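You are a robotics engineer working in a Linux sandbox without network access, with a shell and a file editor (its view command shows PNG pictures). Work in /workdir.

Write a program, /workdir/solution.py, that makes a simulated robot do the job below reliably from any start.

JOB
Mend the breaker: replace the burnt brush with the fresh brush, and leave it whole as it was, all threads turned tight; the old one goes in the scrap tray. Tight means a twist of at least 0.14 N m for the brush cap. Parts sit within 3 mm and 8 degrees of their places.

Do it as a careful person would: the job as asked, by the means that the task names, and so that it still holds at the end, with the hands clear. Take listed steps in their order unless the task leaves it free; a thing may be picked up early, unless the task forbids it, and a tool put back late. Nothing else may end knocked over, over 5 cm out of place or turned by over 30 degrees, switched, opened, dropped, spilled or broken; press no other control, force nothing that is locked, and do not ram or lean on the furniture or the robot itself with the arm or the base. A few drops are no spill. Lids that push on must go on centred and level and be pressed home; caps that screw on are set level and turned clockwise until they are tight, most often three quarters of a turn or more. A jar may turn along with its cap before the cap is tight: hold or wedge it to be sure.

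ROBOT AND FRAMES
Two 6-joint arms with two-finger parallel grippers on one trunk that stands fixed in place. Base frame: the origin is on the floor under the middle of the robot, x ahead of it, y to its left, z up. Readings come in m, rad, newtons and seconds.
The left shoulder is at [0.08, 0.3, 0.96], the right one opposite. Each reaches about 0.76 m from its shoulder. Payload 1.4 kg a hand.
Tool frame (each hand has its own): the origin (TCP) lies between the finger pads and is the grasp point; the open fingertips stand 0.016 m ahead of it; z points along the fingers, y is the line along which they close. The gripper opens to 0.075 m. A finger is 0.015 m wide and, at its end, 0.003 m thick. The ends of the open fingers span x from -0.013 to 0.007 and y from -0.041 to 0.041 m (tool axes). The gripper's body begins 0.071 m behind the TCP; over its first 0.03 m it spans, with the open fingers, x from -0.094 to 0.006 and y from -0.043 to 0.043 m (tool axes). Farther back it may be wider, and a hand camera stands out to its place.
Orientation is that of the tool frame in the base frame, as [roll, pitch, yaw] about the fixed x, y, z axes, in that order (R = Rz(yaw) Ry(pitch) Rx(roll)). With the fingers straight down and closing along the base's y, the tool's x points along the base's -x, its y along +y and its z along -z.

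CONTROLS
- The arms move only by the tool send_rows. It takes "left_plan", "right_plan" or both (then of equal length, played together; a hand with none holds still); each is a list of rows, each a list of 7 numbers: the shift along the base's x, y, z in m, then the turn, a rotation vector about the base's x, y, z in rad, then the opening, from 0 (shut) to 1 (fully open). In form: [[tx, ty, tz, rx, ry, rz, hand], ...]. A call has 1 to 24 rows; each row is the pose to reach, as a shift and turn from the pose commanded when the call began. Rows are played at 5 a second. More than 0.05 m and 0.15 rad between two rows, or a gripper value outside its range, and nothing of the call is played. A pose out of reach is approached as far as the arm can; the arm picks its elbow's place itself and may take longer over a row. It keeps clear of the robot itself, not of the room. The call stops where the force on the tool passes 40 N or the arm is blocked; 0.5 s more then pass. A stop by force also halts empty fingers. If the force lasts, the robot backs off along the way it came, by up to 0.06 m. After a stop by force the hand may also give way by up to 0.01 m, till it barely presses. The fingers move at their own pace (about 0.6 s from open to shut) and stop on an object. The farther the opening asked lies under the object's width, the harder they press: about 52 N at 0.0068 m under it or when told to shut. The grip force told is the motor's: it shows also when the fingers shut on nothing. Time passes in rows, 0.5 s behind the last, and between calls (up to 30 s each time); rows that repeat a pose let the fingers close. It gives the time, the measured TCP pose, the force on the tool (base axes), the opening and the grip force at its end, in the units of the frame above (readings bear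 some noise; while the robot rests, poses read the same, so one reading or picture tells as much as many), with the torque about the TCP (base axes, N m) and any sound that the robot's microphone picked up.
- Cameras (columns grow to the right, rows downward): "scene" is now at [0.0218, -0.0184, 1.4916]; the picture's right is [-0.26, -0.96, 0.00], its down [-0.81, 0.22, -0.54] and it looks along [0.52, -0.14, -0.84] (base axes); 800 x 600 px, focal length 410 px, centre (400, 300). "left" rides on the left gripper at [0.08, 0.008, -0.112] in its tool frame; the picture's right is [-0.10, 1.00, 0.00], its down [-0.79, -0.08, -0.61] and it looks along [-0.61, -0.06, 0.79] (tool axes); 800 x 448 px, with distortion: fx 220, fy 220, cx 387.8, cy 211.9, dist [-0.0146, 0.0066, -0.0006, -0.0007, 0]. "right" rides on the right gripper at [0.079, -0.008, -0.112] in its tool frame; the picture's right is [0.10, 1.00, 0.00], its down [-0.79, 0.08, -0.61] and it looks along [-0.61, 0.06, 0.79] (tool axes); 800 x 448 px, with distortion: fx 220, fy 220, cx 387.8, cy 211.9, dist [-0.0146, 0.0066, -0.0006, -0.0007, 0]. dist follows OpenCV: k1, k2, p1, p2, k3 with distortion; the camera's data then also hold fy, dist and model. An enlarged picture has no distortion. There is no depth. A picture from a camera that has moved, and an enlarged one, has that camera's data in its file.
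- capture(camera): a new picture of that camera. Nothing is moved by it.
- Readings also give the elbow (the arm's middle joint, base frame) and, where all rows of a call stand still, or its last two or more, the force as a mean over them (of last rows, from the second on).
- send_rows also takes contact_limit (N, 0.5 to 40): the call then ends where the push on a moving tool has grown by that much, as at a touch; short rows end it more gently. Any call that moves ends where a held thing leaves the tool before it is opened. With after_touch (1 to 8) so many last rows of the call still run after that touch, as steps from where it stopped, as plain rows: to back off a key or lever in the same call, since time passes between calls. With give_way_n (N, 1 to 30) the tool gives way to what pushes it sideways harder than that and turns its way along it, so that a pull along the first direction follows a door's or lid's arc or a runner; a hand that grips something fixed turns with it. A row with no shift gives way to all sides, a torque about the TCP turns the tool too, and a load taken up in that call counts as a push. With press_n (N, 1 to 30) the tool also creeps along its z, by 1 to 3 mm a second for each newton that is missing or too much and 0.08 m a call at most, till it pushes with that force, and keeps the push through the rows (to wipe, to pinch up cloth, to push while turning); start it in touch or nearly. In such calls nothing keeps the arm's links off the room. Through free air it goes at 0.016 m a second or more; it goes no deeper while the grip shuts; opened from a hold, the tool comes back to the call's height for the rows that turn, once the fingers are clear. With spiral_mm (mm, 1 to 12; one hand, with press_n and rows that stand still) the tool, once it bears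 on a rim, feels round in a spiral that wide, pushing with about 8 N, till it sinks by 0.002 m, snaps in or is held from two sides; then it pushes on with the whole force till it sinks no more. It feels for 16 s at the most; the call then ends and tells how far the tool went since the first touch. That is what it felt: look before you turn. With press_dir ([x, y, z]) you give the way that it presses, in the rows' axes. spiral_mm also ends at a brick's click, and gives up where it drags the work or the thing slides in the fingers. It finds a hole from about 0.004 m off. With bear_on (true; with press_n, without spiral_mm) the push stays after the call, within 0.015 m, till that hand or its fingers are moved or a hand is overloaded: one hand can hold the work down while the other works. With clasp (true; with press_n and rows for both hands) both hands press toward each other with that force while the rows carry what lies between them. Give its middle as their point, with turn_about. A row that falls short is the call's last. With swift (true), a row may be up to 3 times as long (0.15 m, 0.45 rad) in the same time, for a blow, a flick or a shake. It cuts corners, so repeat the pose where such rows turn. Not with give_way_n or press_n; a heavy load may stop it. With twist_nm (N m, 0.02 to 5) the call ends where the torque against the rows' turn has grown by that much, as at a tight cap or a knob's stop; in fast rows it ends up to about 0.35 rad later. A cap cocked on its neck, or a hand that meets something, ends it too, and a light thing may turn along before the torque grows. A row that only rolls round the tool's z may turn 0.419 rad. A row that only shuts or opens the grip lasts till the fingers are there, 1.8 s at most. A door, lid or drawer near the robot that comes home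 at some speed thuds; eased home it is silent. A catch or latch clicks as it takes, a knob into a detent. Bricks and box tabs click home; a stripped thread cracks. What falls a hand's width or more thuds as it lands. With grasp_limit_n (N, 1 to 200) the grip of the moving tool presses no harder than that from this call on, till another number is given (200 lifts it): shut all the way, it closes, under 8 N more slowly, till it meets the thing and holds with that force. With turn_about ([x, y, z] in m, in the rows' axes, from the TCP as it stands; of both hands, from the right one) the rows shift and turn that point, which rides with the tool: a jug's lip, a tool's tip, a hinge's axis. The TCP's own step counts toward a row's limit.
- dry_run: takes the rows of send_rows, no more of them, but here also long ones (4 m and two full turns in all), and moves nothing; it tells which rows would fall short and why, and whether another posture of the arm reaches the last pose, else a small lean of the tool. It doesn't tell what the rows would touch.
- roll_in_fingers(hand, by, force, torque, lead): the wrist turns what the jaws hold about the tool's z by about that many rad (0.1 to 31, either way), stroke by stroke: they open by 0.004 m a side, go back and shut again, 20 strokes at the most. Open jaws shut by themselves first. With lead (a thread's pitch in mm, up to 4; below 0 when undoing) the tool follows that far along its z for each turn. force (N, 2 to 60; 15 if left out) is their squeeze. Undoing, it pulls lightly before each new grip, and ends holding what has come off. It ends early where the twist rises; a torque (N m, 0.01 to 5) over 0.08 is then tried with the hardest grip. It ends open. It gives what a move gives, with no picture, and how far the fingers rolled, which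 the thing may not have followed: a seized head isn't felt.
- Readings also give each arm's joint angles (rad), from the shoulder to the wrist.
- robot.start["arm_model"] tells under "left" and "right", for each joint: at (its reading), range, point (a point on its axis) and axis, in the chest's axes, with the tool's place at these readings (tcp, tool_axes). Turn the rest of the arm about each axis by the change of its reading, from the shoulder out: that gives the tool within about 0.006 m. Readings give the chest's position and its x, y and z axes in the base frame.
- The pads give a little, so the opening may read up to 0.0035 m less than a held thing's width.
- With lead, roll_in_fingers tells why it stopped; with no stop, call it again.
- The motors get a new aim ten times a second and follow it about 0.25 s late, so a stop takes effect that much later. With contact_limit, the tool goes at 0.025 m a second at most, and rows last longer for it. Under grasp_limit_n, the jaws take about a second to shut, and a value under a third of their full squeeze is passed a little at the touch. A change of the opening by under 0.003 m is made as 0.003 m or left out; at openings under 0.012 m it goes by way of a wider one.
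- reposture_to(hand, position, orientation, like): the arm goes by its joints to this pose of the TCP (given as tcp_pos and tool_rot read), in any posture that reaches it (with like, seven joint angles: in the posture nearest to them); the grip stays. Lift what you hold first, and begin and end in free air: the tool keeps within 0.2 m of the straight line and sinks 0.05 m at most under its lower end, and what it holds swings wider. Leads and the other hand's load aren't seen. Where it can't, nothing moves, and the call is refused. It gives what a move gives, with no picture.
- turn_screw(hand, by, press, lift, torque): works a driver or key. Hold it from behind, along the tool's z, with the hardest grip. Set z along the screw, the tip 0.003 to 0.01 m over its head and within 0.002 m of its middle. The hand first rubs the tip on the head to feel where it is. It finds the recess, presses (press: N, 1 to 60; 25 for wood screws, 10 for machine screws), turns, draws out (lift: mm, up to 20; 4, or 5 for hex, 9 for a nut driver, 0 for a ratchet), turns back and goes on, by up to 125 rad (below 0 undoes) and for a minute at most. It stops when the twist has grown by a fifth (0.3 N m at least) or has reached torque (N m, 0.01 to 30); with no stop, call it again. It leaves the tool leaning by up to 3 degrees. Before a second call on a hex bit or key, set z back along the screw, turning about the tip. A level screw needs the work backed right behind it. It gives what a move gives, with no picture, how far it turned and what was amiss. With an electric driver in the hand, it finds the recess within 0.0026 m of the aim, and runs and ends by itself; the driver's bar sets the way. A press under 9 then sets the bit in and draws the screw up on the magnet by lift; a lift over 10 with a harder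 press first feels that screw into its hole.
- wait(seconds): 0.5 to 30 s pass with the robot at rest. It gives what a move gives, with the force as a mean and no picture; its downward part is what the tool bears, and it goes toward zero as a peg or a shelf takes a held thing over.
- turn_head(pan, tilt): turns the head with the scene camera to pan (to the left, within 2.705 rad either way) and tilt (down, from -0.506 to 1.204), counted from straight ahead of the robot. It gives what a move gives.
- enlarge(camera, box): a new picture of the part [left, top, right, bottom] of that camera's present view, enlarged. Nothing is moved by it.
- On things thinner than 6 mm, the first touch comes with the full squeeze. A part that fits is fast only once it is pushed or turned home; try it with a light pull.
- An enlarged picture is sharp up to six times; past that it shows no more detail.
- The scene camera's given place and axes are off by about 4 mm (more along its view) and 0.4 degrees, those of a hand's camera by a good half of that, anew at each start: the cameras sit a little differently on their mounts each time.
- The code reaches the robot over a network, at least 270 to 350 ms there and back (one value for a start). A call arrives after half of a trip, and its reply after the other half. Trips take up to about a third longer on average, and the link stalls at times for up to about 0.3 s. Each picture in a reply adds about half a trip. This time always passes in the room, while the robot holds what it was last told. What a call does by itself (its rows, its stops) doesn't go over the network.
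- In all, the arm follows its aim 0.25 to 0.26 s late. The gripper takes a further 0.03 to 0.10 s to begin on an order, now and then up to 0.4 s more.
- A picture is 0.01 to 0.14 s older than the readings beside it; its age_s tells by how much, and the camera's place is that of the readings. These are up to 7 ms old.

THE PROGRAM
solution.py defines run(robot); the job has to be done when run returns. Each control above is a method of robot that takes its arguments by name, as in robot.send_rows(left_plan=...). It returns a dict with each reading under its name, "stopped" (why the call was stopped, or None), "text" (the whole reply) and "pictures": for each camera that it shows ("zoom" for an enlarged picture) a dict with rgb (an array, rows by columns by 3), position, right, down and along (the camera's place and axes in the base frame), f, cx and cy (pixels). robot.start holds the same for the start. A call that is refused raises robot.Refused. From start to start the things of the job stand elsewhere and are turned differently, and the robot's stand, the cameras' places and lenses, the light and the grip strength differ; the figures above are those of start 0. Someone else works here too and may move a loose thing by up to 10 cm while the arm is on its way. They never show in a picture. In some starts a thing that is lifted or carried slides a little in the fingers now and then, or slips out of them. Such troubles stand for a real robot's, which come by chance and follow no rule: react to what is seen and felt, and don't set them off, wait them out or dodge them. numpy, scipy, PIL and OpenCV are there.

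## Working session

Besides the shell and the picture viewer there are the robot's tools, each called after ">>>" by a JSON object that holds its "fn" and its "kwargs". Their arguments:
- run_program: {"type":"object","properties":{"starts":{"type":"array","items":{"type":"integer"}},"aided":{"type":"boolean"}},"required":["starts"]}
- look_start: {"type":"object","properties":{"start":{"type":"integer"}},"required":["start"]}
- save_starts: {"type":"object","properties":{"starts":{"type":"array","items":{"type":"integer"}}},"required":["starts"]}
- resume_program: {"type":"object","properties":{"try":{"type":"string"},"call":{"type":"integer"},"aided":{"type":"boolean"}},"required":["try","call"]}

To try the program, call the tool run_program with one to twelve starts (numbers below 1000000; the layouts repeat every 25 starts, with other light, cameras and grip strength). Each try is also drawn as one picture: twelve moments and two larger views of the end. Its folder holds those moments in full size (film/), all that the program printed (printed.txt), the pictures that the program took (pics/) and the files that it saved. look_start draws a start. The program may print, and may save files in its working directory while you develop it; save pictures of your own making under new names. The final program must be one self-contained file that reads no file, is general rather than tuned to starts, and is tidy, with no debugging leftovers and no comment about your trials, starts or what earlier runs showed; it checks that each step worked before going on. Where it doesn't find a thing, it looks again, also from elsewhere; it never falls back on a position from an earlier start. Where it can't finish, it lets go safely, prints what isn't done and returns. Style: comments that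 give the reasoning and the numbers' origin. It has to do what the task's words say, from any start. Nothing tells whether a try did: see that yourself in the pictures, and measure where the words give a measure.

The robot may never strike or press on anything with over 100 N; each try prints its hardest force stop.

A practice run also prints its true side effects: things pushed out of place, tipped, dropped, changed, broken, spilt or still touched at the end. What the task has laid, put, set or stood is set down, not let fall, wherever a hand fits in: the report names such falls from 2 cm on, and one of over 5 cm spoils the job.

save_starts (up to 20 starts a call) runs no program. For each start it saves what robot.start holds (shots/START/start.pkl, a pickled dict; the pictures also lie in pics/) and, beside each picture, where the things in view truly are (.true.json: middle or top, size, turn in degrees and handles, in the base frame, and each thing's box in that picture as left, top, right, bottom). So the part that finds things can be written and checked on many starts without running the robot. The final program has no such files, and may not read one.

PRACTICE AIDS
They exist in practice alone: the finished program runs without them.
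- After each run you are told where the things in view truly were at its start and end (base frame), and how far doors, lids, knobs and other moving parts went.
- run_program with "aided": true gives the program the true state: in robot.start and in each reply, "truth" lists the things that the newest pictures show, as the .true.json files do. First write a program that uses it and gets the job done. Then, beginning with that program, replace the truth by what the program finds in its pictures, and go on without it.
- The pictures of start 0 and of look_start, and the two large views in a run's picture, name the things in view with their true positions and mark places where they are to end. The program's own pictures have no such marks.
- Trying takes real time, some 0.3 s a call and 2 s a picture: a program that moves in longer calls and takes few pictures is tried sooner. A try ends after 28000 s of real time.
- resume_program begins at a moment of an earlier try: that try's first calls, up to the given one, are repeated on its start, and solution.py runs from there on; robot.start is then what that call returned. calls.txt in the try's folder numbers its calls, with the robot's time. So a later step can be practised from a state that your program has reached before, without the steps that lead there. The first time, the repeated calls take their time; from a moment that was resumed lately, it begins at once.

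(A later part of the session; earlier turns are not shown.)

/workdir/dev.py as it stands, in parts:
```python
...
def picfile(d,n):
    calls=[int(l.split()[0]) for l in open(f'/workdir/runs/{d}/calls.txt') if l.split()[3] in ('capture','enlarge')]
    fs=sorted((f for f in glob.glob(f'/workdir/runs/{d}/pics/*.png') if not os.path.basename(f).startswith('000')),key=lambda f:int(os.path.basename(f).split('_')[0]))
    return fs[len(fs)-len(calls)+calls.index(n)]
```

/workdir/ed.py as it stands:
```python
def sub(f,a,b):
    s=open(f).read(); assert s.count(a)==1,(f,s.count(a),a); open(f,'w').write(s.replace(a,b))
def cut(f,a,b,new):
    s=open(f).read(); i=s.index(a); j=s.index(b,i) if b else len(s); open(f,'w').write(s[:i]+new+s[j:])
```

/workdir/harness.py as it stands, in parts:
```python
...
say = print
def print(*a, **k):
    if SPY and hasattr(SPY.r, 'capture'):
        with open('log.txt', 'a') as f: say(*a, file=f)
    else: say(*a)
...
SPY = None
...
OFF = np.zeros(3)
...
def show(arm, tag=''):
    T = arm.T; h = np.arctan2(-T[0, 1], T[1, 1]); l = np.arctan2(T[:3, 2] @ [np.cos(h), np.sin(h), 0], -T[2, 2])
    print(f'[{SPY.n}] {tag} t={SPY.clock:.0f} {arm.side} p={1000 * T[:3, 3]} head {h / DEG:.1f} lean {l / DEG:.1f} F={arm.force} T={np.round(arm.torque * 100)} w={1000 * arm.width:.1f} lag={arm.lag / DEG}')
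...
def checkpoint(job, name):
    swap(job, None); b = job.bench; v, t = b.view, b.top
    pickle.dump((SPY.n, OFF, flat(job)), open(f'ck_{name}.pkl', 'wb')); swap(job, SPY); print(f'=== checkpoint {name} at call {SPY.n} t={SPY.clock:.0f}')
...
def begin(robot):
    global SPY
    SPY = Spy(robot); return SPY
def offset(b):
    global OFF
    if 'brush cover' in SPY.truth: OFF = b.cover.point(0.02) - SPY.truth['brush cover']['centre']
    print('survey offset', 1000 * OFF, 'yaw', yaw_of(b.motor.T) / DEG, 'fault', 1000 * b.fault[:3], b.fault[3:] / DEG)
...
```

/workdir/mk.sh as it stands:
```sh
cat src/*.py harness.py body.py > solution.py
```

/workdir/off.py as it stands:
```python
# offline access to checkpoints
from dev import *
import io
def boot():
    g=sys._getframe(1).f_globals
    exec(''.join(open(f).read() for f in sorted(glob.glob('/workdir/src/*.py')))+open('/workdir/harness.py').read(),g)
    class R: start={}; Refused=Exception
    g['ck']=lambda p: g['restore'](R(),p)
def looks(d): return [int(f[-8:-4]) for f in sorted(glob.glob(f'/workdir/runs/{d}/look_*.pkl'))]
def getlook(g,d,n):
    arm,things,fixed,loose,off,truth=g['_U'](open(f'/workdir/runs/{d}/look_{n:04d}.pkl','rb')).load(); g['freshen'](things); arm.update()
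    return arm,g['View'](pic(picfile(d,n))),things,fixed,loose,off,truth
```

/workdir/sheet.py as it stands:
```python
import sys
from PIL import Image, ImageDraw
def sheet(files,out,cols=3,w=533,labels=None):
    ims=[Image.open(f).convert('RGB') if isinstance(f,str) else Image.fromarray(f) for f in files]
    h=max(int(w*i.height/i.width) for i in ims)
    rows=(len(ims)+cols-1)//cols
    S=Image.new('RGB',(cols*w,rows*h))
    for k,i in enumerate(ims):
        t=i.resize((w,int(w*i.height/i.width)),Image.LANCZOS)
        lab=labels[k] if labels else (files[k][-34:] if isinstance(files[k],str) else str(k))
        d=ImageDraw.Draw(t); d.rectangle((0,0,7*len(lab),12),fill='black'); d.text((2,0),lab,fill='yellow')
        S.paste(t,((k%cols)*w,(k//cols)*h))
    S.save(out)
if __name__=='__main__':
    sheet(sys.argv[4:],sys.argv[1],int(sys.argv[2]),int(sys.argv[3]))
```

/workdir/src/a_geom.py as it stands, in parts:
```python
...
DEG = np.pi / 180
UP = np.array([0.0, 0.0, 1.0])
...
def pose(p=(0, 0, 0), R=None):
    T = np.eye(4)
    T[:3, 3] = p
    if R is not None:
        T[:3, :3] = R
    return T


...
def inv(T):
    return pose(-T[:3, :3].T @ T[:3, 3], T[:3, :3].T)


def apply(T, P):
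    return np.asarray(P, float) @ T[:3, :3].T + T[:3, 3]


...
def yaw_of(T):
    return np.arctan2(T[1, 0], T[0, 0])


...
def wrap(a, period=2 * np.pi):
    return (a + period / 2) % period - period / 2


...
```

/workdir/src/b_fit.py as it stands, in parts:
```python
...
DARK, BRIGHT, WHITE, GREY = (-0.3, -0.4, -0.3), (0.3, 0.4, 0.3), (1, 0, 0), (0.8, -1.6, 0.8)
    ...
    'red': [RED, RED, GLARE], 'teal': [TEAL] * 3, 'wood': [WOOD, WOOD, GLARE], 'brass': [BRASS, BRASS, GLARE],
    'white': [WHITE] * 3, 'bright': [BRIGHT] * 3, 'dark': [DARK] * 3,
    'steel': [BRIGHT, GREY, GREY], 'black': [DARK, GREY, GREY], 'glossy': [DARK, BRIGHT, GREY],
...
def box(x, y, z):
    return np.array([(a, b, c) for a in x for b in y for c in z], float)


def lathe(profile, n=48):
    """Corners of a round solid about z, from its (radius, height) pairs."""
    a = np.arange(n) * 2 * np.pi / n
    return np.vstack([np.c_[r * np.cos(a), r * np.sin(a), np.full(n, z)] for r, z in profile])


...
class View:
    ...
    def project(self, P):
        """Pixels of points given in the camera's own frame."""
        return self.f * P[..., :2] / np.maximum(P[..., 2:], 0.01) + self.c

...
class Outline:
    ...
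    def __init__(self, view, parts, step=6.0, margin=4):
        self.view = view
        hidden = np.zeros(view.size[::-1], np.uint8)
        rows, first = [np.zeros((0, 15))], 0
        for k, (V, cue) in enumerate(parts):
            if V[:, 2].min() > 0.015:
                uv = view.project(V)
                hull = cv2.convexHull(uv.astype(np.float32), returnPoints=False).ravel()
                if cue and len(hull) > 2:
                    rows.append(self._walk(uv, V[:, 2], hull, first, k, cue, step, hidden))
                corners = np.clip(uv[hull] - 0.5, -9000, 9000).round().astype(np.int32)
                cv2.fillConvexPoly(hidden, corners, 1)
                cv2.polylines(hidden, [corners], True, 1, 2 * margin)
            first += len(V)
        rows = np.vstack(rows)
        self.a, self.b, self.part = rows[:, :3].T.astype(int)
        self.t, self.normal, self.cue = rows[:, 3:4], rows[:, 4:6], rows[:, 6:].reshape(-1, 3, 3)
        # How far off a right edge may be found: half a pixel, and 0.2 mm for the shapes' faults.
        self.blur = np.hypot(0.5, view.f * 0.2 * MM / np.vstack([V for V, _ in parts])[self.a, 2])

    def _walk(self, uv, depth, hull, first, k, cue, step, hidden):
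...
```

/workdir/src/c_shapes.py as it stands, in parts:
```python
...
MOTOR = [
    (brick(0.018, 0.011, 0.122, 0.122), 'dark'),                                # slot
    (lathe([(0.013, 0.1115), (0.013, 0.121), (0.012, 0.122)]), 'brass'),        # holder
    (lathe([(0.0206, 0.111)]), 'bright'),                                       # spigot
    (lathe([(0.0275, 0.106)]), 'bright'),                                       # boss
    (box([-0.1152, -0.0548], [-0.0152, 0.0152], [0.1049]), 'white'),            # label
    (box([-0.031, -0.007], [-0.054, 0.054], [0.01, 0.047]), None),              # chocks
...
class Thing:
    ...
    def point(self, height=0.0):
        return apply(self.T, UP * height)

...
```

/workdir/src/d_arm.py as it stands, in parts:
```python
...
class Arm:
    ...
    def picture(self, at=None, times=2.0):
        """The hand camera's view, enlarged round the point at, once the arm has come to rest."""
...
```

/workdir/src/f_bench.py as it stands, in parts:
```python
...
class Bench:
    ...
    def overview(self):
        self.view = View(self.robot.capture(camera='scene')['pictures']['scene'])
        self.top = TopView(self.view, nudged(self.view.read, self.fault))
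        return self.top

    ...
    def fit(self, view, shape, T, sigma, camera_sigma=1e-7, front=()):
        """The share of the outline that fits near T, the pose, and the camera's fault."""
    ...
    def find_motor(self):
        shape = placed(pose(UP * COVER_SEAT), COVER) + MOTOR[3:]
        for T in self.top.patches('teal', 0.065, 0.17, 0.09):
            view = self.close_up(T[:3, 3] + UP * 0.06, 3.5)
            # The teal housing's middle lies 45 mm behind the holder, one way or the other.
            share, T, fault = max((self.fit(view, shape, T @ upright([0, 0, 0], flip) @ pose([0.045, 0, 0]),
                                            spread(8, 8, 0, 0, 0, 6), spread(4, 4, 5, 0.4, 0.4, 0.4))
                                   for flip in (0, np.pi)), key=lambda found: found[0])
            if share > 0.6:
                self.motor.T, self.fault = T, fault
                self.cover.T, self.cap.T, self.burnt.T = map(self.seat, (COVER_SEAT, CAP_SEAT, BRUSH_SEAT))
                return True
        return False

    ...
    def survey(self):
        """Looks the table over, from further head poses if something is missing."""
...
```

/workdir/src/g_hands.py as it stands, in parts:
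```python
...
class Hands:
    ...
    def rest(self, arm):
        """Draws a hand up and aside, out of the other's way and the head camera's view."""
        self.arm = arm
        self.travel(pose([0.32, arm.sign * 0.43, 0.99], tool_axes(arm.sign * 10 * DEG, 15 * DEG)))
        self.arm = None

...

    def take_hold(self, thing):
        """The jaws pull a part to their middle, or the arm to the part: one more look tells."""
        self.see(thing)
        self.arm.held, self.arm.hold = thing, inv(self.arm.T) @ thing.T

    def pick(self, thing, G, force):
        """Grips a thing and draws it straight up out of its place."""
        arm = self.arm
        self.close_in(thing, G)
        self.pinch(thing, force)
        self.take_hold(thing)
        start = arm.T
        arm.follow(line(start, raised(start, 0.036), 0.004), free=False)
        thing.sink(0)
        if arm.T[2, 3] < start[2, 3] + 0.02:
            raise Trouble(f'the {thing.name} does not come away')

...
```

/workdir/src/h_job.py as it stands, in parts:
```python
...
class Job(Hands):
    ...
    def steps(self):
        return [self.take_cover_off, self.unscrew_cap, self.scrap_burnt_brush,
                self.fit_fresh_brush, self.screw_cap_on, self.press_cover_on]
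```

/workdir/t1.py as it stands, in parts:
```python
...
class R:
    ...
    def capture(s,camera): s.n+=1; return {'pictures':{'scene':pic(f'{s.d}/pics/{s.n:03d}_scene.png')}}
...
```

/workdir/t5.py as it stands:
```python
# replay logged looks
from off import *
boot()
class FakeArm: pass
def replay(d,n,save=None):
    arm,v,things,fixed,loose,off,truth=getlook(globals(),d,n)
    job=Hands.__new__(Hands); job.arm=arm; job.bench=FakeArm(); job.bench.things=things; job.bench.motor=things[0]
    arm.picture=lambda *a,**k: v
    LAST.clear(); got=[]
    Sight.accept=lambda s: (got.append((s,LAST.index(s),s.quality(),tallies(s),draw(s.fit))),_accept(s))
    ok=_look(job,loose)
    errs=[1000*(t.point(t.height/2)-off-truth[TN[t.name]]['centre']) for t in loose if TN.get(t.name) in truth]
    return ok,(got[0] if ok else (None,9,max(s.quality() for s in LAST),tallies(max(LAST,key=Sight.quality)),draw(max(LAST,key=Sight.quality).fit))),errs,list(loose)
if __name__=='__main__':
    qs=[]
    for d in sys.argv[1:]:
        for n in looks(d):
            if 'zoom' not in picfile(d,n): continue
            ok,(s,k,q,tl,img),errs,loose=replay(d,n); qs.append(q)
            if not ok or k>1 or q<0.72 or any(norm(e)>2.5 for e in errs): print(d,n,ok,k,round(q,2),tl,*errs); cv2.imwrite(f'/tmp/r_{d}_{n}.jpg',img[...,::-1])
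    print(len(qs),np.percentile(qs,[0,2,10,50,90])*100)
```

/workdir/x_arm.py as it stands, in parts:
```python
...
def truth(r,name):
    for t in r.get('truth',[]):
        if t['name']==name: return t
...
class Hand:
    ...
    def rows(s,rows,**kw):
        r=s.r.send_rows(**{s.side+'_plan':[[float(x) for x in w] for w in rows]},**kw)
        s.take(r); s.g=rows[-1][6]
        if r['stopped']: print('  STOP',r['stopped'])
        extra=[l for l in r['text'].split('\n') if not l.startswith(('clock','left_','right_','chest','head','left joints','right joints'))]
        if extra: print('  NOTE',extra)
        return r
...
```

```bash
cd /workdir; cat > t6.py <<'E'
from t5 import *
import t5
st={}
for d in sys.argv[1:]:
    for n in looks(d):
        if 'zoom' not in picfile(d,n): continue
        ok,(s,k,q,tl,img),errs,loose=replay(d,n)
        if not ok or not s.fit.count: continue
        o=s.fit.lines[0]; m=s.order.index(s.motor); first=list(s.owner).index(m)
        for p in range(len(MOTOR)):
            sel=o.part==first+p
            if sel.any(): st.setdefault(p,[]).append(np.c_[s.fit.good[sel],s.fit.left[sel]])
for p,a in sorted(st.items()):
    a=np.vstack(a); print(p,MOTOR[p][1],len(a),round(a[:,0].mean(),2),'bias px',round(float(np.median(a[:,1])),2))
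E
python3 t6.py 026_start8 026_start10 026_start3; python3 sheet.py tmp.png 2 800 /tmp/r_026_start8_236.jpg /tmp/r_026_start10_253.jpg /tmp/r_026_start11_54.jpg /tmp/r_026_start6_151.jpg /tmp/r_026_start8_173.jpg /tmp/r_026_start6_234.jpg
```

```text
0 dark 284 0.88 bias px -0.43
1 brass 941 0.92 bias px -0.36
2 bright 3435 0.41 bias px -0.32
3 bright 5744 0.62 bias px 0.18
4 white 7991 0.97 bias px 0.03
9 teal 3580 0.96 bias px 0.02
10 teal 7401 0.85 bias px 0.0
11 white 3198 0.89 bias px -0.02
12 wood 4834 0.97 bias px 0.01
```

View /workdir/tmp.png

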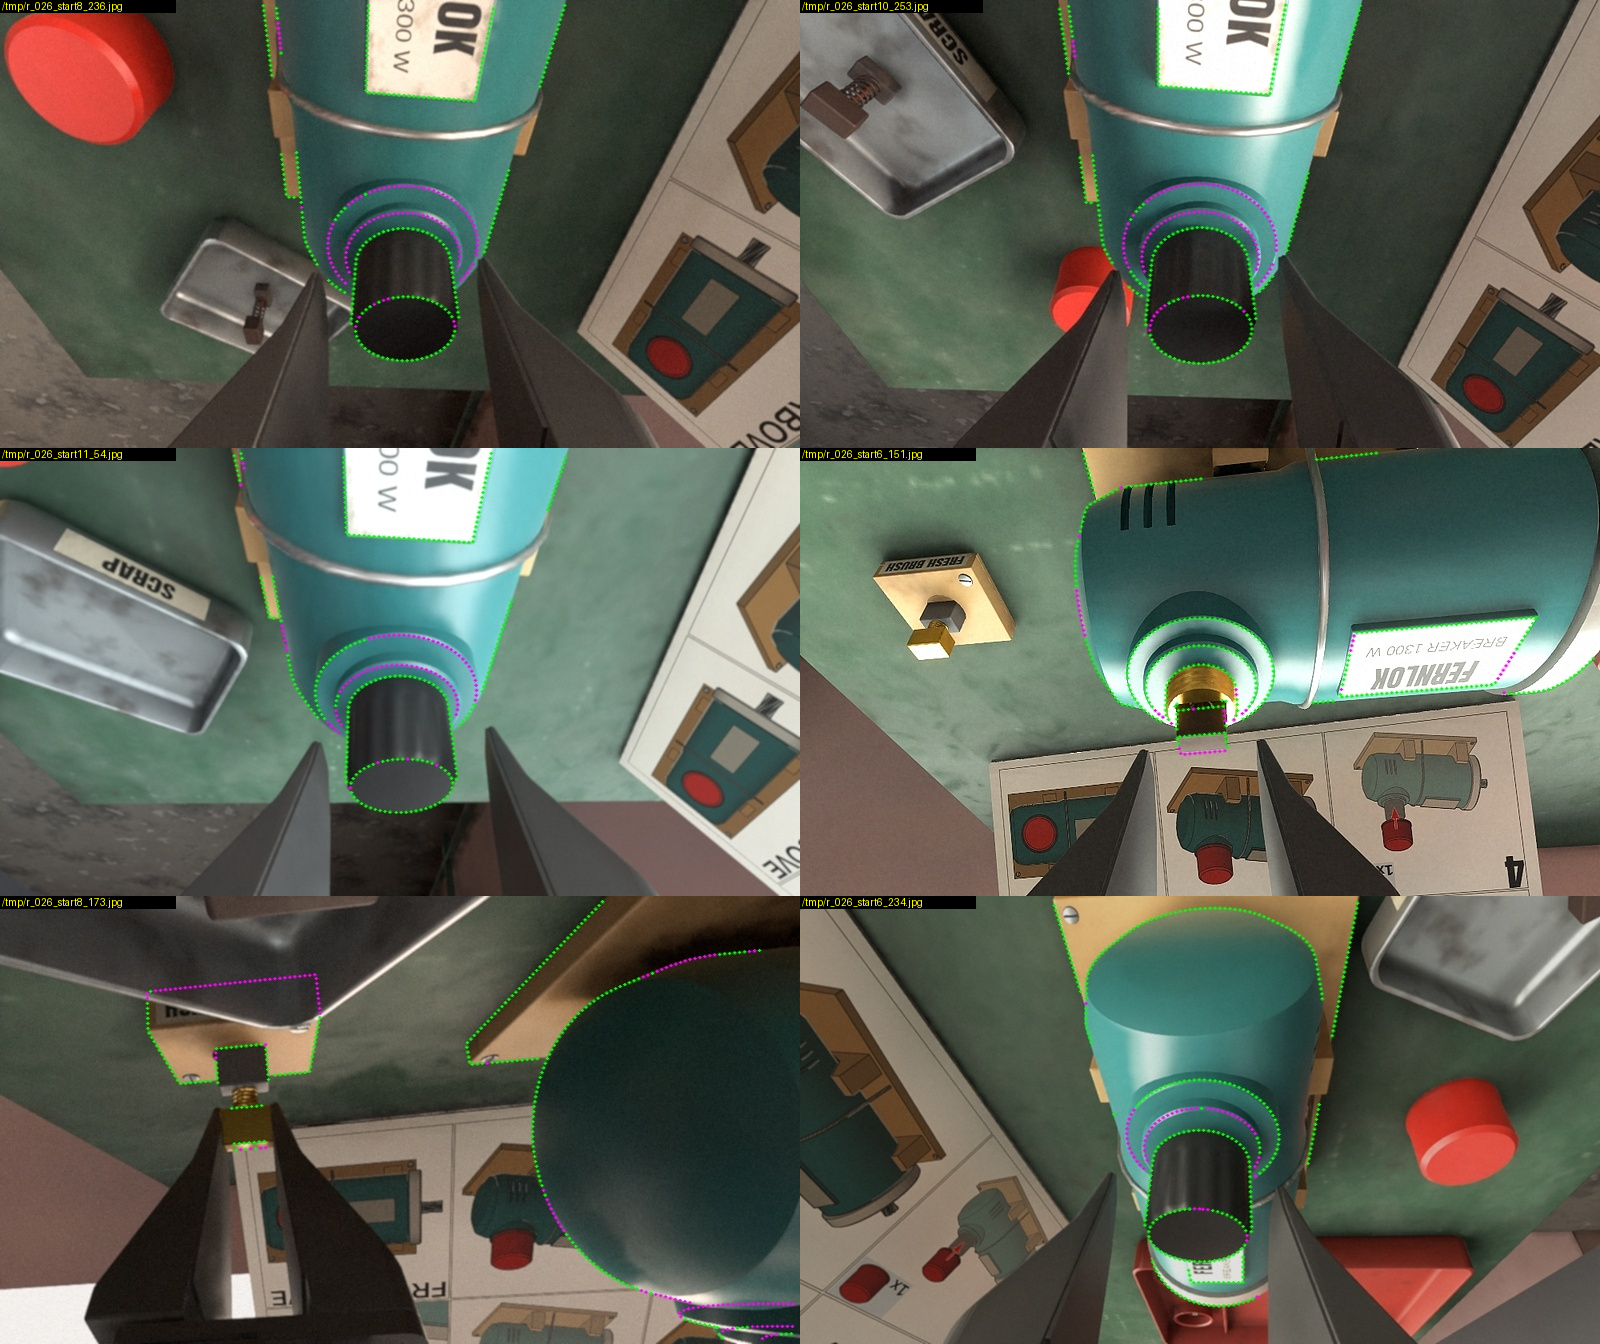

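```bash
cd /workdir; python3 - <<'E'
from ed import *
cut('src/b_fit.py','            if V[:, 2].min() > 0.015:','            first += len(V)','''            far = V[V[:, 2].argmax()]
            if far[2] > 0.02:
                if V[:, 2].min() < 0.015:       # a part that reaches behind the camera only hides
                    V, cue = far + (V - far) / np.maximum((far[2] - V[:, 2:]) / (far[2] - 0.015), 1), None
                uv = view.project(V)
                hull = cv2.convexHull(uv.astype(np.float32), returnPoints=False).ravel()
                if cue and len(hull) > 2:
                    rows.append(self._walk(uv, V[:, 2], hull, first, k, cue, step, hidden))
                corners = np.clip(uv[hull] - 0.5, -30000, 30000).round().astype(np.int32)
                cv2.fillConvexPoly(hidden, corners, 1)
                cv2.polylines(hidden, [corners], True, 1, 2 * margin)
''')
cut('src/c_shapes.py',"    (lathe([(0.0206, 0.111)]), 'bright')","    (box([-0.1152","""    (lathe([(0.0206, 0.111), (0.0275, 0.106), (0.0275, 0.093)]), None),         # boss
""")
sub('src/b_fit.py',"'bright': [BRIGHT] * 3, ","")
sub('src/f_bench.py',"+ MOTOR[3:]","+ MOTOR[2:]")
E
sed -i 's/q<0.72/q<0.78/' t5.py
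python3 t5.py 026_start0 026_start3 026_start5 026_start6 > o1.txt & python3 t5.py 026_start7 026_start8 026_start10 026_start11; wait; cat o1.txt
```

```text
026_start7 145 True 0 0.91 motor:126/0.98 cap:103/0.91 [-0.3 -2.4  0.8]
026_start7 192 True 2 0.92 motor:307/0.92 fresh brush:76/1.00 [ 0.5  0.1 -0. ]
026_start7 194 True 2 0.65 motor:268/0.90 fresh brush:75/0.65 [-2.8 -0.6 -5. ]
026_start7 208 True 3 0.91 motor:312/0.91 fresh brush:76/0.99 [ 0.9 -0.2 -0.9]
026_start7 219 True 3 0.9 motor:320/0.90 fresh brush:77/0.99 [3.7 1.9 0.6]
026_start7 230 True 2 0.61 motor:331/0.92 fresh brush:72/0.61 [ 0.4  0.7 -4.6]
026_start8 29 True 0 0.97 motor:61/0.64 cover:117/0.97 [-2.  -1.5  2.4]
026_start8 135 True 3 0.85 motor:205/0.83 cap:102/0.85 [ 0.  -1.7  0.4]
026_start10 194 True 3 0.93 motor:172/0.92 fresh brush:45/0.93 block:90/1.00 [-1.5 -0.8  0.7]
026_start11 29 True 0 0.96 motor:111/0.83 cover:124/0.96 [-0.2  2.7  2.9]
026_start11 52 True 0 0.69 motor:227/0.69 cap:107/1.00 [0.4 0.1 0.6]
026_start11 170 True 0 0.77 motor:200/0.80 burnt brush:78/0.77 [ 0.4 -0.2  1.3]
147 [61.1 76.3 83.9 93.4 98.8]
026_start0 28 True 0 0.98 motor:0/0.00 cover:99/0.98 [-1.9  4.2  0.7]
026_start0 127 True 0 0.89 motor:0/0.00 cap:103/0.89 [-3.5 -4.7  4.3]
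026_start0 170 True 3 0.9 motor:186/0.91 fresh brush:49/0.90 block:90/1.00 [ 0.6 -0.1  0.3]
026_start0 291 True 0 1.0 motor:0/0.00 cover:92/1.00 [-0.8  2.6  0. ]
026_start0 298 True 0 1.0 motor:0/0.00 cover:73/1.00 [-0.7  2.6 -0. ]
026_start3 164 True 3 0.86 motor:187/0.86 fresh brush:43/0.86 block:84/1.00 [-0.3  0.1  0.3]
026_start6 24 True 0 0.68 motor:222/0.68 cover:76/1.00 [-0.  -0.1  0.3]
026_start6 29 True 0 0.97 motor:148/0.96 cover:118/0.97 [-0.5 -1.7  2.6]
026_start6 143 True 0 0.89 motor:0/0.00 cap:103/0.89 [-1.4 -2.3  2.4]
026_start6 151 True 0 0.66 motor:257/0.88 burnt brush:44/0.66 [0.1 0.  0.4]
157 [65.9 79.6 85.6 93.  98.8]
```

```bash
cd /workdir; python3 - <<'E'
from ed import *
cut('src/g_hands.py','    def take_hold','    def pick','''    def take_hold(self, thing):
        """From now on the thing rides with the hand; the jaws have pulled it to their middle."""
        arm = self.arm
        hold = inv(arm.T) @ thing.T
        arm.held, arm.hold = thing, pose([0, -apply(hold, UP * thing.grip)[1], 0]) @ hold

''')
E
cat > body.py <<'E'
def run(robot):
    job=Job(begin(robot)); b=job.bench
    try:
        for a in job.arms: job.rest(a)
        b.survey(); offset(b)
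        for t in (b.fresh,b.tray):
            tr=SPY.truth[t.name]; print(t.name,1000*(t.point(t.height/2)-OFF-tr['centre']),round(wrap(yaw_of(t.T)/DEG-tr['yaw'],180),1))
        checkpoint(job,'survey')
        for step in job.steps():
            step(); checkpoint(job,step.__name__)
        job.rest(job.arm)
        b.overview()
        say('ALL DONE',SPY.n,SPY.clock)
    except Exception as e:
        print(traceback.format_exc()); say('FAILED',step.__name__,SPY.n,repr(e))
        for a in job.arms: show(a,'end')
        if job.arm: job.arm.picture()
        SPY.capture(camera='scene')
E
sh mk.sh
```

```text
(no output)
```

>>> {"fn": "run_program", "kwargs": {"starts": [5,7,11,12,13,14,15,16,17,18,19,26], "aided": true}}

```text
start 5: the program ran to its end; ended at 654 s after 365 calls; force stops 0; side effects: none; picture: runs/028_start5/film.png
truly, at the start (base frame, m): fresh brush middle [0.485, -0.08, 0.765], turned -81.0 degrees; brush cover middle [0.443, 0.055, 0.866], turned -81.0 degrees; scrap top [0.32, -0.104, 0.744], turned -76.0 degrees; red tray middle [0.326, 0.376, 0.758], turned -81.0 degrees; scrap tray middle [0.32, -0.104, 0.754], turned -76.0 degrees; brush leaflet middle [0.644, 0.163, 0.873], turned -79.0 degrees
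truly, at the end (base frame, m): fresh brush middle [0.443, 0.055, 0.854], turned -81.0 degrees; brush cover middle [0.443, 0.055, 0.866], turned -81.0 degrees; burnt brush middle [0.32, -0.105, 0.766], turned -81.0 degrees; scrap top [0.32, -0.104, 0.744], turned -76.0 degrees; red tray middle [0.326, 0.376, 0.758], turned -81.0 degrees; scrap tray middle [0.32, -0.104, 0.754], turned -76.0 degrees; brush leaflet middle [0.644, 0.163, 0.873], turned -79.0 degrees
ALL DONE 365 652.9

start 7: the program ran to its end; ended at 669 s after 364 calls; force stops 0; side effects: none; picture: runs/028_start7/film.png
truly, at the start (base frame, m): fresh brush middle [0.485, -0.13, 0.765], turned -81.0 degrees; brush cover middle [0.443, 0.005, 0.866], turned -81.0 degrees; scrap top [0.33, -0.149, 0.744], turned -73.0 degrees; red tray middle [0.326, 0.326, 0.758], turned -81.0 degrees; scrap tray middle [0.33, -0.149, 0.754], turned -73.0 degrees; brush leaflet middle [0.627, 0.129, 0.873], turned -94.0 degrees
truly, at the end (base frame, m): fresh brush middle [0.444, 0.005, 0.854], turned -81.0 degrees; brush cover middle [0.443, 0.005, 0.866], turned -80.0 degrees; burnt brush middle [0.328, -0.149, 0.766], turned -112.0 degrees; scrap top [0.33, -0.149, 0.744], turned -73.0 degrees; red tray middle [0.326, 0.326, 0.758], turned -81.0 degrees; scrap tray middle [0.33, -0.149, 0.754], turned -73.0 degrees
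ALL DONE 364 668.1

start 11: the program ran to its end; ended at 694 s after 362 calls; force stops 0; side effects: none; picture: runs/028_start11/film.png
truly, at the start (base frame, m): fresh brush middle [0.485, -0.13, 0.765], turned -81.0 degrees; brush cover middle [0.443, 0.005, 0.866], turned -81.0 degrees; scrap top [0.314, -0.073, 0.744], turned 156.0 degrees; red tray middle [0.326, 0.326, 0.758], turned -81.0 degrees; scrap tray middle [0.314, -0.073, 0.754], turned 156.0 degrees; brush leaflet middle [0.682, 0.089, 0.873], turned -67.0 degrees
truly, at the end (base frame, m): fresh brush middle [0.444, 0.005, 0.854], turned -81.0 degrees; brush cover middle [0.443, 0.005, 0.866], turned -81.0 degrees; burnt brush middle [0.313, -0.074, 0.766], turned -141.0 degrees; scrap top [0.314, -0.073, 0.744], turned 156.0 degrees; red tray middle [0.326, 0.326, 0.758], turned -81.0 degrees; scrap tray middle [0.314, -0.073, 0.754], turned 156.0 degrees
ALL DONE 362 693.7

start 12: the program ran to its end; ended at 525 s after 283 calls; force stops 0; side effects: none; picture: runs/028_start12/film.png
truly, at the start (base frame, m): fresh brush middle [0.485, -0.18, 0.765], turned -81.0 degrees; brush cover middle [0.443, -0.045, 0.866], turned -81.0 degrees; scrap top [0.335, -0.226, 0.744], turned 153.0 degrees; red tray middle [0.326, 0.276, 0.758], turned -81.0 degrees; scrap tray middle [0.335, -0.226, 0.754], turned 153.0 degrees; brush leaflet middle [0.678, 0.014, 0.873], turned -69.0 degrees
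truly, at the end (base frame, m): brush cap middle [0.443, -0.045, 0.866], turned -80.0 degrees; brush cover middle [0.312, -0.091, 0.76], turned -151.0 degrees; burnt brush middle [0.334, -0.226, 0.766], turned -81.0 degrees; scrap top [0.335, -0.226, 0.744], turned 153.0 degrees; brush leaflet middle [0.678, 0.014, 0.873], turned -69.0 degrees; scrap tray middle [0.335, -0.226, 0.754], turned 153.0 degrees; red tray middle [0.326, 0.276, 0.758], turned -81.0 degrees
FAILED screw_cap_on 280 Refused('row 2 steps farther than a row can; nothing moved')

start 13: the program ran to its end; ended at 589 s after 318 calls; force stops 0; side effects: none; picture: runs/028_start13/film.png
truly, at the start (base frame, m): fresh brush middle [0.485, -0.08, 0.765], turned -81.0 degrees; brush cover middle [0.443, 0.055, 0.866], turned -81.0 degrees; scrap top [0.344, -0.073, 0.744], turned 111.0 degrees; red tray middle [0.326, 0.376, 0.758], turned -81.0 degrees; scrap tray middle [0.344, -0.073, 0.754], turned 111.0 degrees; brush leaflet middle [0.678, 0.173, 0.873], turned -77.0 degrees
truly, at the end (base frame, m): brush cap middle [0.443, 0.055, 0.866], turned -63.0 degrees; brush cover middle [0.309, 0.035, 0.76], turned -161.0 degrees; burnt brush middle [0.344, -0.074, 0.766], turned -80.0 degrees; scrap top [0.344, -0.073, 0.744], turned 111.0 degrees; scrap tray middle [0.344, -0.073, 0.754], turned 111.0 degrees; brush leaflet middle [0.678, 0.173, 0.873], turned -77.0 degrees; red tray middle [0.326, 0.376, 0.758], turned -81.0 degrees
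FAILED screw_cap_on 315 Refused('row 2 steps farther than a row can; nothing moved')

start 14: the program ran to its end; ended at 571 s after 312 calls; force stops 0; side effects: none; picture: runs/028_start14/film.png
truly, at the start (base frame, m): fresh brush middle [0.485, -0.03, 0.765], turned -81.0 degrees; brush cover middle [0.443, 0.105, 0.866], turned -81.0 degrees; scrap top [0.323, -0.037, 0.744], turned -58.0 degrees; red tray middle [0.326, 0.426, 0.758], turned -81.0 degrees; brush leaflet middle [0.654, 0.149, 0.873], turned -80.0 degrees; scrap tray middle [0.323, -0.037, 0.754], turned -58.0 degrees
truly, at the end (base frame, m): fresh brush middle [0.443, 0.105, 0.854], turned -82.0 degrees; brush cover middle [0.443, 0.105, 0.866], turned -81.0 degrees; burnt brush middle [0.323, -0.038, 0.766], turned -81.0 degrees; scrap top [0.323, -0.037, 0.744], turned -58.0 degrees; red tray middle [0.326, 0.426, 0.758], turned -81.0 degrees; brush leaflet middle [0.654, 0.149, 0.873], turned -80.0 degrees
ALL DONE 312 570.5

start 15: the program ran to its end; ended at 551 s after 299 calls; force stops 0; side effects: none; picture: runs/028_start15/film.png
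truly, at the start (base frame, m): fresh brush middle [0.485, -0.08, 0.765], turned -81.0 degrees; brush cover middle [0.443, 0.055, 0.866], turned -81.0 degrees; scrap top [0.333, -0.008, 0.744], turned -92.0 degrees; red tray middle [0.326, 0.376, 0.758], turned -81.0 degrees; scrap tray middle [0.333, -0.008, 0.754], turned -92.0 degrees; brush leaflet middle [0.701, 0.125, 0.873], turned -77.0 degrees
truly, at the end (base frame, m): brush cap middle [0.443, 0.055, 0.866], turned -78.0 degrees; brush cover middle [0.297, 0.105, 0.76], turned -161.0 degrees; burnt brush middle [0.333, -0.008, 0.766], turned -81.0 degrees; scrap top [0.333, -0.008, 0.744], turned -92.0 degrees; scrap tray middle [0.333, -0.008, 0.754], turned -92.0 degrees; brush leaflet middle [0.701, 0.125, 0.873], turned -77.0 degrees; red tray middle [0.326, 0.376, 0.758], turned -81.0 degrees
FAILED screw_cap_on 296 Refused('row 2 steps farther than a row can; nothing moved')

start 16: the program ran to its end; ended at 531 s after 269 calls; force stops 0; side effects: none; picture: runs/028_start16/film.png
truly, at the start (base frame, m): fresh brush middle [0.485, -0.03, 0.765], turned -81.0 degrees; brush cover middle [0.443, 0.105, 0.866], turned -81.0 degrees; scrap top [0.377, -0.019, 0.744], turned 14.0 degrees; red tray middle [0.326, 0.426, 0.758], turned -81.0 degrees; brush leaflet middle [0.676, 0.173, 0.873], turned -83.0 degrees; scrap tray middle [0.377, -0.019, 0.754], turned 14.0 degrees
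truly, at the end (base frame, m): brush cap middle [0.443, 0.105, 0.866], turned -80.0 degrees; brush cover middle [0.305, 0.097, 0.76], turned -161.0 degrees; burnt brush middle [0.376, -0.019, 0.766], turned -81.0 degrees; scrap top [0.377, -0.019, 0.744], turned 14.0 degrees; scrap tray middle [0.377, -0.019, 0.754], turned 14.0 degrees; brush leaflet middle [0.676, 0.173, 0.873], turned -83.0 degrees; red tray middle [0.326, 0.426, 0.758], turned -81.0 degrees
FAILED screw_cap_on 266 Refused('row 2 steps farther than a row can; nothing moved')

start 17: the program ran to its end; ended at 582 s after 309 calls; force stops 0; side effects: none; picture: runs/028_start17/film.png
truly, at the start (base frame, m): fresh brush middle [0.485, 0.02, 0.765], turned -81.0 degrees; brush cover middle [0.443, 0.155, 0.866], turned -81.0 degrees; scrap top [0.351, 0.055, 0.744], turned -153.0 degrees; red tray middle [0.326, 0.476, 0.758], turned -81.0 degrees; brush leaflet middle [0.668, 0.237, 0.873], turned -83.0 degrees; scrap tray middle [0.351, 0.055, 0.754], turned -153.0 degrees
truly, at the end (base frame, m): fresh brush middle [0.443, 0.156, 0.854], turned -81.0 degrees; brush cover middle [0.443, 0.155, 0.866], turned -81.0 degrees; burnt brush middle [0.35, 0.055, 0.766], turned -81.0 degrees; scrap top [0.351, 0.055, 0.744], turned -153.0 degrees; red tray middle [0.326, 0.476, 0.758], turned -81.0 degrees; brush leaflet middle [0.668, 0.237, 0.873], turned -83.0 degrees; scrap tray middle [0.351, 0.055, 0.754], turned -153.0 degrees
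ALL DONE 309 581.0

start 18: the program ran to its end; ended at 634 s after 344 calls; force stops 0; side effects: none; picture: runs/028_start18/film.png
truly, at the start (base frame, m): fresh brush middle [0.485, -0.08, 0.765], turned -81.0 degrees; brush cover middle [0.443, 0.055, 0.866], turned -81.0 degrees; scrap top [0.34, -0.038, 0.744], turned -89.0 degrees; red tray middle [0.326, 0.376, 0.758], turned -81.0 degrees; scrap tray middle [0.34, -0.038, 0.754], turned -89.0 degrees; brush leaflet middle [0.671, 0.091, 0.873], turned -81.0 degrees
truly, at the end (base frame, m): fresh brush middle [0.444, 0.055, 0.854], turned -81.0 degrees; brush cover middle [0.443, 0.055, 0.866], turned -81.0 degrees; burnt brush middle [0.342, -0.041, 0.766], turned -81.0 degrees; scrap top [0.34, -0.038, 0.744], turned -89.0 degrees; red tray middle [0.326, 0.376, 0.758], turned -81.0 degrees
ALL DONE 344 633.7

start 19: the program ran to its end; ended at 336 s after 181 calls; force stops 0; side effects: none; picture: runs/028_start19/film.png
truly, at the start (base frame, m): fresh brush middle [0.485, -0.18, 0.765], turned -81.0 degrees; brush cover middle [0.443, -0.045, 0.866], turned -81.0 degrees; scrap top [0.337, -0.216, 0.744], turned -48.0 degrees; red tray middle [0.326, 0.276, 0.758], turned -81.0 degrees; scrap tray middle [0.337, -0.216, 0.754], turned -48.0 degrees; brush leaflet middle [0.691, 0.071, 0.873], turned -69.0 degrees
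truly, at the end (base frame, m): fresh brush middle [0.443, -0.045, 0.854], turned -81.0 degrees; brush cap middle [0.332, 0.063, 0.755], turned 15.0 degrees; brush cover middle [0.313, -0.094, 0.76], turned -151.0 degrees; burnt brush middle [0.337, -0.217, 0.766], turned -82.0 degrees; scrap top [0.337, -0.216, 0.744], turned -48.0 degrees; scrap tray middle [0.337, -0.216, 0.754], turned -48.0 degrees; red tray middle [0.326, 0.276, 0.758], turned -81.0 degrees; brush leaflet middle [0.691, 0.071, 0.873], turned -69.0 degrees
FAILED screw_cap_on 179 Missing('the cap is not where it was')

start 26: the program ran to its end; ended at 518 s after 274 calls; force stops 0; side effects: none; picture: runs/028_start26/film.png
truly, at the start (base frame, m): fresh brush middle [0.485, 0.02, 0.765], turned -81.0 degrees; brush cover middle [0.443, 0.155, 0.866], turned -81.0 degrees; scrap top [0.322, -0.016, 0.744], turned -81.0 degrees; red tray middle [0.326, 0.476, 0.758], turned -81.0 degrees; brush leaflet middle [0.674, 0.255, 0.873], turned -77.0 degrees; scrap tray middle [0.322, -0.016, 0.754], turned -81.0 degrees
truly, at the end (base frame, m): brush cap middle [0.443, 0.155, 0.866], turned -81.0 degrees; brush cover middle [0.321, 0.099, 0.76], turned -161.0 degrees; burnt brush middle [0.321, -0.015, 0.766], turned -81.0 degrees; scrap top [0.322, -0.016, 0.744], turned -81.0 degrees; scrap tray middle [0.322, -0.016, 0.754], turned -81.0 degrees; brush leaflet middle [0.674, 0.255, 0.873], turned -77.0 degrees; red tray middle [0.326, 0.476, 0.758], turned -81.0 degrees
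FAILED screw_cap_on 271 Refused('row 2 steps farther than a row can; nothing moved')
```

```bash
cd /workdir; grep -h MOVED runs/028*/log.txt; for k in 12 13; do echo == $k; grep -v crept runs/028_start$k/log.txt | sed -n '/plan screw/,$p' | grep 'stroke\|twist\|cap:' | tail -14 | sed 's/look.*| cap//' | cut -c1-170; done; grep -A14 Traceback runs/028_start12/log.txt | grep -v '~~\|\^\^' | cut -c1-150;  echo == 19; grep -v crept runs/028_start19/log.txt | grep 'cap\b\|strokes\|pull\|LOOK' | tail -22 | cut -c1-250; cat runs/028*/log.txt | awk '/crept/{print $2}' | sort -n | awk '{a[NR]=$1}END{print NR,a[int(NR*.5)],a[int(NR*.9)],a[int(NR*.97)],a[NR]}'
```

```text
== 12
[231] stroke 3 t=423 right p=[431.8 -48.4 876.4] head -40.4 lean 11.1 F=[-1.7 -1.9 -0.2] T=[-5. 13.  7.] w=33.0 lag=[-0.3 -0.6  1.  -0.5 -1.   0.4]
   [234]  moved [ 0.2  0.  -0.1][-0.1 -0.   0. ] vs truth [ 0.2  0.  -0.4] tilt 0.1/0 yaw -81/160.0
   [237]  moved [ 0.1  0.2 -0.3][ 0.1  0.  -0. ] vs truth [ 0.2  0.3 -0.7] tilt 0.0/0 yaw -81/160.0
[242] stroke 4 t=442 right p=[430.8 -47.3 877.2] head -40.3 lean 11.1 F=[-3.6 -2.8 -0.1] T=[5. 4. 4.] w=33.0 lag=[-0.4 -0.1  0.9 -0.6 -1.   0.3]
[248] stroke 5 t=458 right p=[430.6 -46.6 877.7] head -40.2 lean 10.9 F=[ 0.1 -0.4  1. ] T=[12.  4.  5.] w=33.3 lag=[-0.5 -0.5  1.7 -1.1 -0.8  0.4]
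[254] stroke 6 t=473 right p=[430.9 -46.9 879. ] head -40.0 lean 11.1 F=[-2.6 -2.4 -0.2] T=[1. 3. 7.] w=33.3 lag=[-0.5 -0.6  2.4 -1.8 -1.   0.5]
[260] stroke 7 t=489 right p=[430.1 -46.4 875.3] head -40.3 lean 10.4 F=[-3.1 -3.  -0.4] T=[ 33. -16.   5.] w=33.3 lag=[-0.4 -1.1  2.5 -2.1 -0.4  0.3]
   [263]  moved [ 0.2 -0.1  0.1][-0.1 -0.  -0. ] vs truth [ 0.2 -0.  -0.4] tilt 0.1/0 yaw -81/39.0
   [265]  moved [ 0.   0.2 -0.2][ 0.1  0.  -0. ] vs truth [ 0.2  0.2 -0.7] tilt 0.0/0 yaw -81/39.0
[270] stroke 8 t=507 right p=[431.1 -46.6 875.5] head -29.9 lean 11.0 F=[-0.1  0.7  0.1] T=[ 21. -12. -16.] w=33.0 lag=[-0. -0.  0. -0. -0. -0.]
   [273]  moved [0.3 0.1 0.2][-0.1 -0.1  0. ] vs truth [0.3 0.2 0.2] tilt 0.1/0 yaw -81/-70.0
   [275]  moved [ 0.1 -0.  -0.3][ 0.1 -0.  -0. ] vs truth [ 0.3  0.1 -0.1] tilt 0.1/0 yaw -81/-70.0
twist 0.01 0.22 -0.19 [-0.2  0.   0.5  0.2  0.2  2.4]
    self.regrip(lean, now, first, rise, force, looking=stroke % 4 == 3)
== 13
   [264]  moved [0.2 0.2 0.1][ 0.  -0.1 -0. ] vs truth [ 0.4  0.  -0. ] tilt 0.1/0 yaw -81/-102.0
[268] stroke 4 t=488 left p=[434.3  44.8 878.4] head -70.2 lean 11.1 F=[-0.7 -0.7  2.4] T=[ 2. 10.  3.] w=33.0 lag=[ 0.2  0.   1.5  0.   0.9 -0.9]
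[274] stroke 5 t=503 left p=[434.   46.3 876.5] head -70.4 lean 10.9 F=[-1.4 -0.4 -0.9] T=[  4. -10.   6.] w=33.0 lag=[ 0.3 -0.3  0.9  0.4  0.7 -0.5]
[279] stroke 6 t=516 left p=[432.7  48.2 876. ] head -70.3 lean 9.9 F=[-1.9  1.5  1.5] T=[-2. -4.  5.] w=33.3 lag=[ 0.3 -0.4  1.8 -1.1  0.3 -0.6]
[285] stroke 7 t=529 left p=[433.4  46.4 877. ] head -70.3 lean 10.8 F=[-0.2 -0.5  2.7] T=[-4.  6.  5.] w=33.3 lag=[ 0.3  0.2  0.9 -0.3  0.8 -0.7]
   [287]  moved [ 0.2 -0.2 -0.2][-0.1  0.   0. ] vs truth [ 0.2 -0.2  0.1] tilt 0.1/0 yaw -81/-141.0
   [289]  moved [0.1 0.2 0.2][ 0.  -0.1 -0. ] vs truth [ 0.3 -0.   0.3] tilt 0.1/0 yaw -81/-141.0
[293] stroke 8 t=544 left p=[434.4  47.6 876.6] head -70.7 lean 10.5 F=[-1.4 -0.6 -0.4] T=[  6. -33.   5.] w=33.0 lag=[ 0.4 -0.4  1.7 -0.6  0.8 -0.2]
[299] stroke 9 t=559 left p=[433.3  46.  874.5] head -70.6 lean 10.7 F=[ 0.1 -0.6  0.3] T=[ 1. -2.  8.] w=33.3 lag=[ 0.2 -0.1  1.3 -0.1  0.7 -0.4]
[305] stroke 10 t=572 left p=[432.7  47.8 875.7] head -42.7 lean 10.4 F=[0.8 0.  0.4] T=[ -1.   6. -15.] w=33.3 lag=[ 0.  0.  0. -0.  0.  0.]
   [307]  moved [ 0.3 -0.1 -0.1][-0.  0.  0.] vs truth [ 0.3 -0.1 -0.1] tilt 0.0/0 yaw -81/-54.0
   [309]  moved [ 0.3  0.2 -0.1][-0. -0. -0.] vs truth [ 0.6  0.1 -0.2] tilt 0.1/0 yaw -81/-54.0
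twist -0.02 0.36 -0.34 [ 0.4  1.1  0.1  0.1 -0.1 -2.8]
   [315]  moved [ 0.3 -0.1 -0.2][-0.  0. -0.] vs truth [ 0.3 -0.1 -0.2] tilt 0.0/0 yaw -81/-63.0
Traceback (most recent call last):
  File "solution.py", line 1547, in run
    step(); checkpoint(job,step.__name__)
  File "solution.py", line 1402, in screw_cap_on
    self.regrip(lean, now, first, rise, force, looking=stroke % 4 == 3)
  File "solution.py", line 1315, in regrip
    arm.follow(poses)
  File "solution.py", line 652, in follow
    return self.play(path[1:], **options)
  File "solution.py", line 632, in play
    stopped = self.send(rows, **options)
== 19
   [50] look right q=0.95 try 0/1 d=[ 0.4  0.4 -0.3][-0.1  0.1 -0. ] motor:260/0.95 cap:103/1.00 | cap moved [ 0.3 -0.2  0.2][-0.  -0.1 -0. ] vs truth [0.3 0.3 0.5] tilt 0.1/0 yaw -81/-26.0
   pull 1.6
   pull 1.7
   pull 2.0
   pull 2.9
   [79] look right q=0.89 try 0/1 d=[ 0.1 -0.8  0.2][-0.  -0.1  0.1] motor:220/0.97 cap:104/0.89 | cap moved [ 0.2  0.4 -0.2][-0.  0.  0.] vs truth [0.2 0.4 0.2] tilt 0.0/0 yaw -81/55.0
   [82] look right q=0.93 try 0/1 d=[ 0.4  0.5 -0.1][-0.1  0.1 -0. ] motor:260/0.93 cap:104/1.00 | cap moved [ 0.2 -0.2  0.2][-0.1 -0.1  0. ] vs truth [0.4 0.2 0.3] tilt 0.1/0 yaw -81/55.0
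   pull 3.6
   pull 4.2
   pull 4.2
   pull 4.9
   [111] look right q=0.96 try 0/1 d=[-0.1 -0.8  0.3][-0.  -0.1  0.1] motor:224/0.96 cap:105/0.96 | cap moved [ 0.2  0.3 -0.4][-0.  0.  0.] vs truth [ 0.2  0.3 -0. ] tilt 0.0/0 yaw -81/135.0
   [113] look right q=0.90 try 0/1 d=[ 0.6  0.6 -0.2][-0.1  0.1 -0.1] motor:264/0.90 cap:104/0.99 | cap moved [ 0.3 -0.1  0.1][-0.1 -0.1 -0. ] vs truth [0.4 0.2 0.1] tilt 0.1/0 yaw -81/135.0
   pull 5.3
   pull 17.3
strokes 11
   [129] look right q=0.88 try 0/1 d=[ 0.1 -1.  -0.3][-0.2  0.   0. ] motor:176/0.88 cap:105/0.88 | cap moved [-0.  -0.3 -1. ][-0.4 -0.2  0. ] vs truth [-0.   3.2  0.6] tilt 0.6/1 yaw 19/-14.0
=== checkpoint unscrew_cap at call 134 t=259
plan screw the cap on right 15 1.0
   [179] LOOK FAILED ['motor:164/0.91 cap:85/0.00', 'motor:163/0.91 cap:82/0.05', 'motor:165/0.92 cap:82/0.05', 'motor:163/0.91 cap:59/0.32', 'motor:163/0.93 cap:86/0.00', 'motor:163/0.93 cap:86/0.00', 'motor:163/0.91 cap:86/0.00', 'motor:164/0.92 ca
    self.pick(cap, G, 40)
<run_path>.Missing: the cap is not where it was
616 0.52 1.09 1.52 2.91
```

```bash
cd /workdir; for d in runs/028_start*; do echo -n "$d: "; sed -n '/plan screw/,/checkpoint screw/p' $d/log.txt | awk '/stroke/{s=$3; t=$0; sub(/.*T=/,"",t); sub(/ w=.*/,"",t); last=t} /cap moved/{y=$0; sub(/.*\//,"",y)} /^twist/{if(!p++) printf "stroke %s %s ", s, last; printf "| y%s tw %s %s ", y, $3, $4} END{print "| end y" y}'; done; python3 - <<'E'
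from off import *
boot()
j=ck('028_start19/ck_unscrew_cap.pkl'); print(1000*j.bench.cap.point())
E
grep -v crept runs/028_start19/log.txt | tail -22 | cut -c1-200 | head -8
```

```text
runs/028_start11: stroke 10 [ 16.  -3. -16.] | y-146.0 tw 0.26 -0.25 | y-152.0 tw 0.31 -0.28 | y-152.0 tw 0.31 -0.27 | end y-152.0
runs/028_start12: stroke 8 [ 21. -12. -16.] | y-70.0 tw 0.22 -0.19 | end y-70.0
runs/028_start13: stroke 10 [ -1.   6. -15.] | y-54.0 tw 0.36 -0.34 | end y-63.0
runs/028_start14: stroke 8 [  0.   4. -12.] | y-71.0 tw 0.34 -0.29 | y-81.0 tw 0.37 -0.34 | y-81.0 tw 0.43 -0.4 | end y-81.0
runs/028_start15: stroke 8 [-10.  20. -26.] | y-72.0 tw 0.32 -0.29 | y-78.0 tw 0.33 -0.28 | end y-78.0
runs/028_start16: stroke 8 [-1. -5. -6.] | y-72.0 tw 0.33 -0.33 | end y-80.0
runs/028_start17: stroke 8 [  1.  -9. -10.] | y-74.0 tw 0.29 -0.26 | y-81.0 tw 0.3 -0.29 | y-81.0 tw 0.32 -0.29 | end y-81.0
runs/028_start18: stroke 10 [ -8.   6. -18.] | y-53.0 tw 0.26 -0.24 | y-59.0 tw 0.27 -0.24 | y-59.0 tw 0.27 -0.26 | end y-59.0
runs/028_start19: | end y
runs/028_start26: stroke 8 [ -2.   1. -17.] | y-72.0 tw 0.36 -0.34 | end y-81.0
runs/028_start5: stroke 11 [ -6.  10. -27.] | y-73.0 tw 0.34 -0.36 | y-79.0 tw 0.32 -0.31 | y-79.0 tw 0.3 -0.31 | end y-79.0
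runs/028_start7: stroke 11 [ 10.   1. -12.] | y-150.0 tw 0.37 -0.31 | y-157.0 tw 0.42 -0.32 | y-157.0 tw 0.35 -0.24 | end y-157.0
[270.   -5.6 740. ]
   [169] look right q=0.81 try 0/1 d=[-0.  -0.2 -0. ][ 0. -0. -0.] motor:318/0.81 fresh brush:76/0.99 | fresh brush moved [-0.2 -0.2 -0.2][-0.   0.5 -0.1] vs truth [ 1.   0.4 -0.2] tilt 0.3/0 yaw 99/-
   lowered [1.5 0.2 1.5] [1.8 0.7 0.3]
   [174] look right q=0.78 try 0/1 d=[-0.3 -0.1 -0.3][-0.  0.  0.] motor:312/0.78 fresh brush:42/0.93 | fresh brush moved [0.1 0.  0.4][-0.  0. -0.] vs truth [0.1 0.  0.2] tilt 0.0/0 yaw -81/-81.0
=== checkpoint fit_fresh_brush at call 174 t=323
plan screw the cap on right 15 1.0
   [179] LOOK FAILED ['motor:164/0.91 cap:85/0.00', 'motor:163/0.91 cap:82/0.05', 'motor:165/0.92 cap:82/0.05', 'motor:163/0.91 cap:59/0.32', 'motor:163/0.93 cap:86/0.00', 'motor:163/0.93 cap:86/0.00'
Traceback (most recent call last):
  File "solution.py", line 1547, in run
```

View /workdir/runs/028_start19/film.png

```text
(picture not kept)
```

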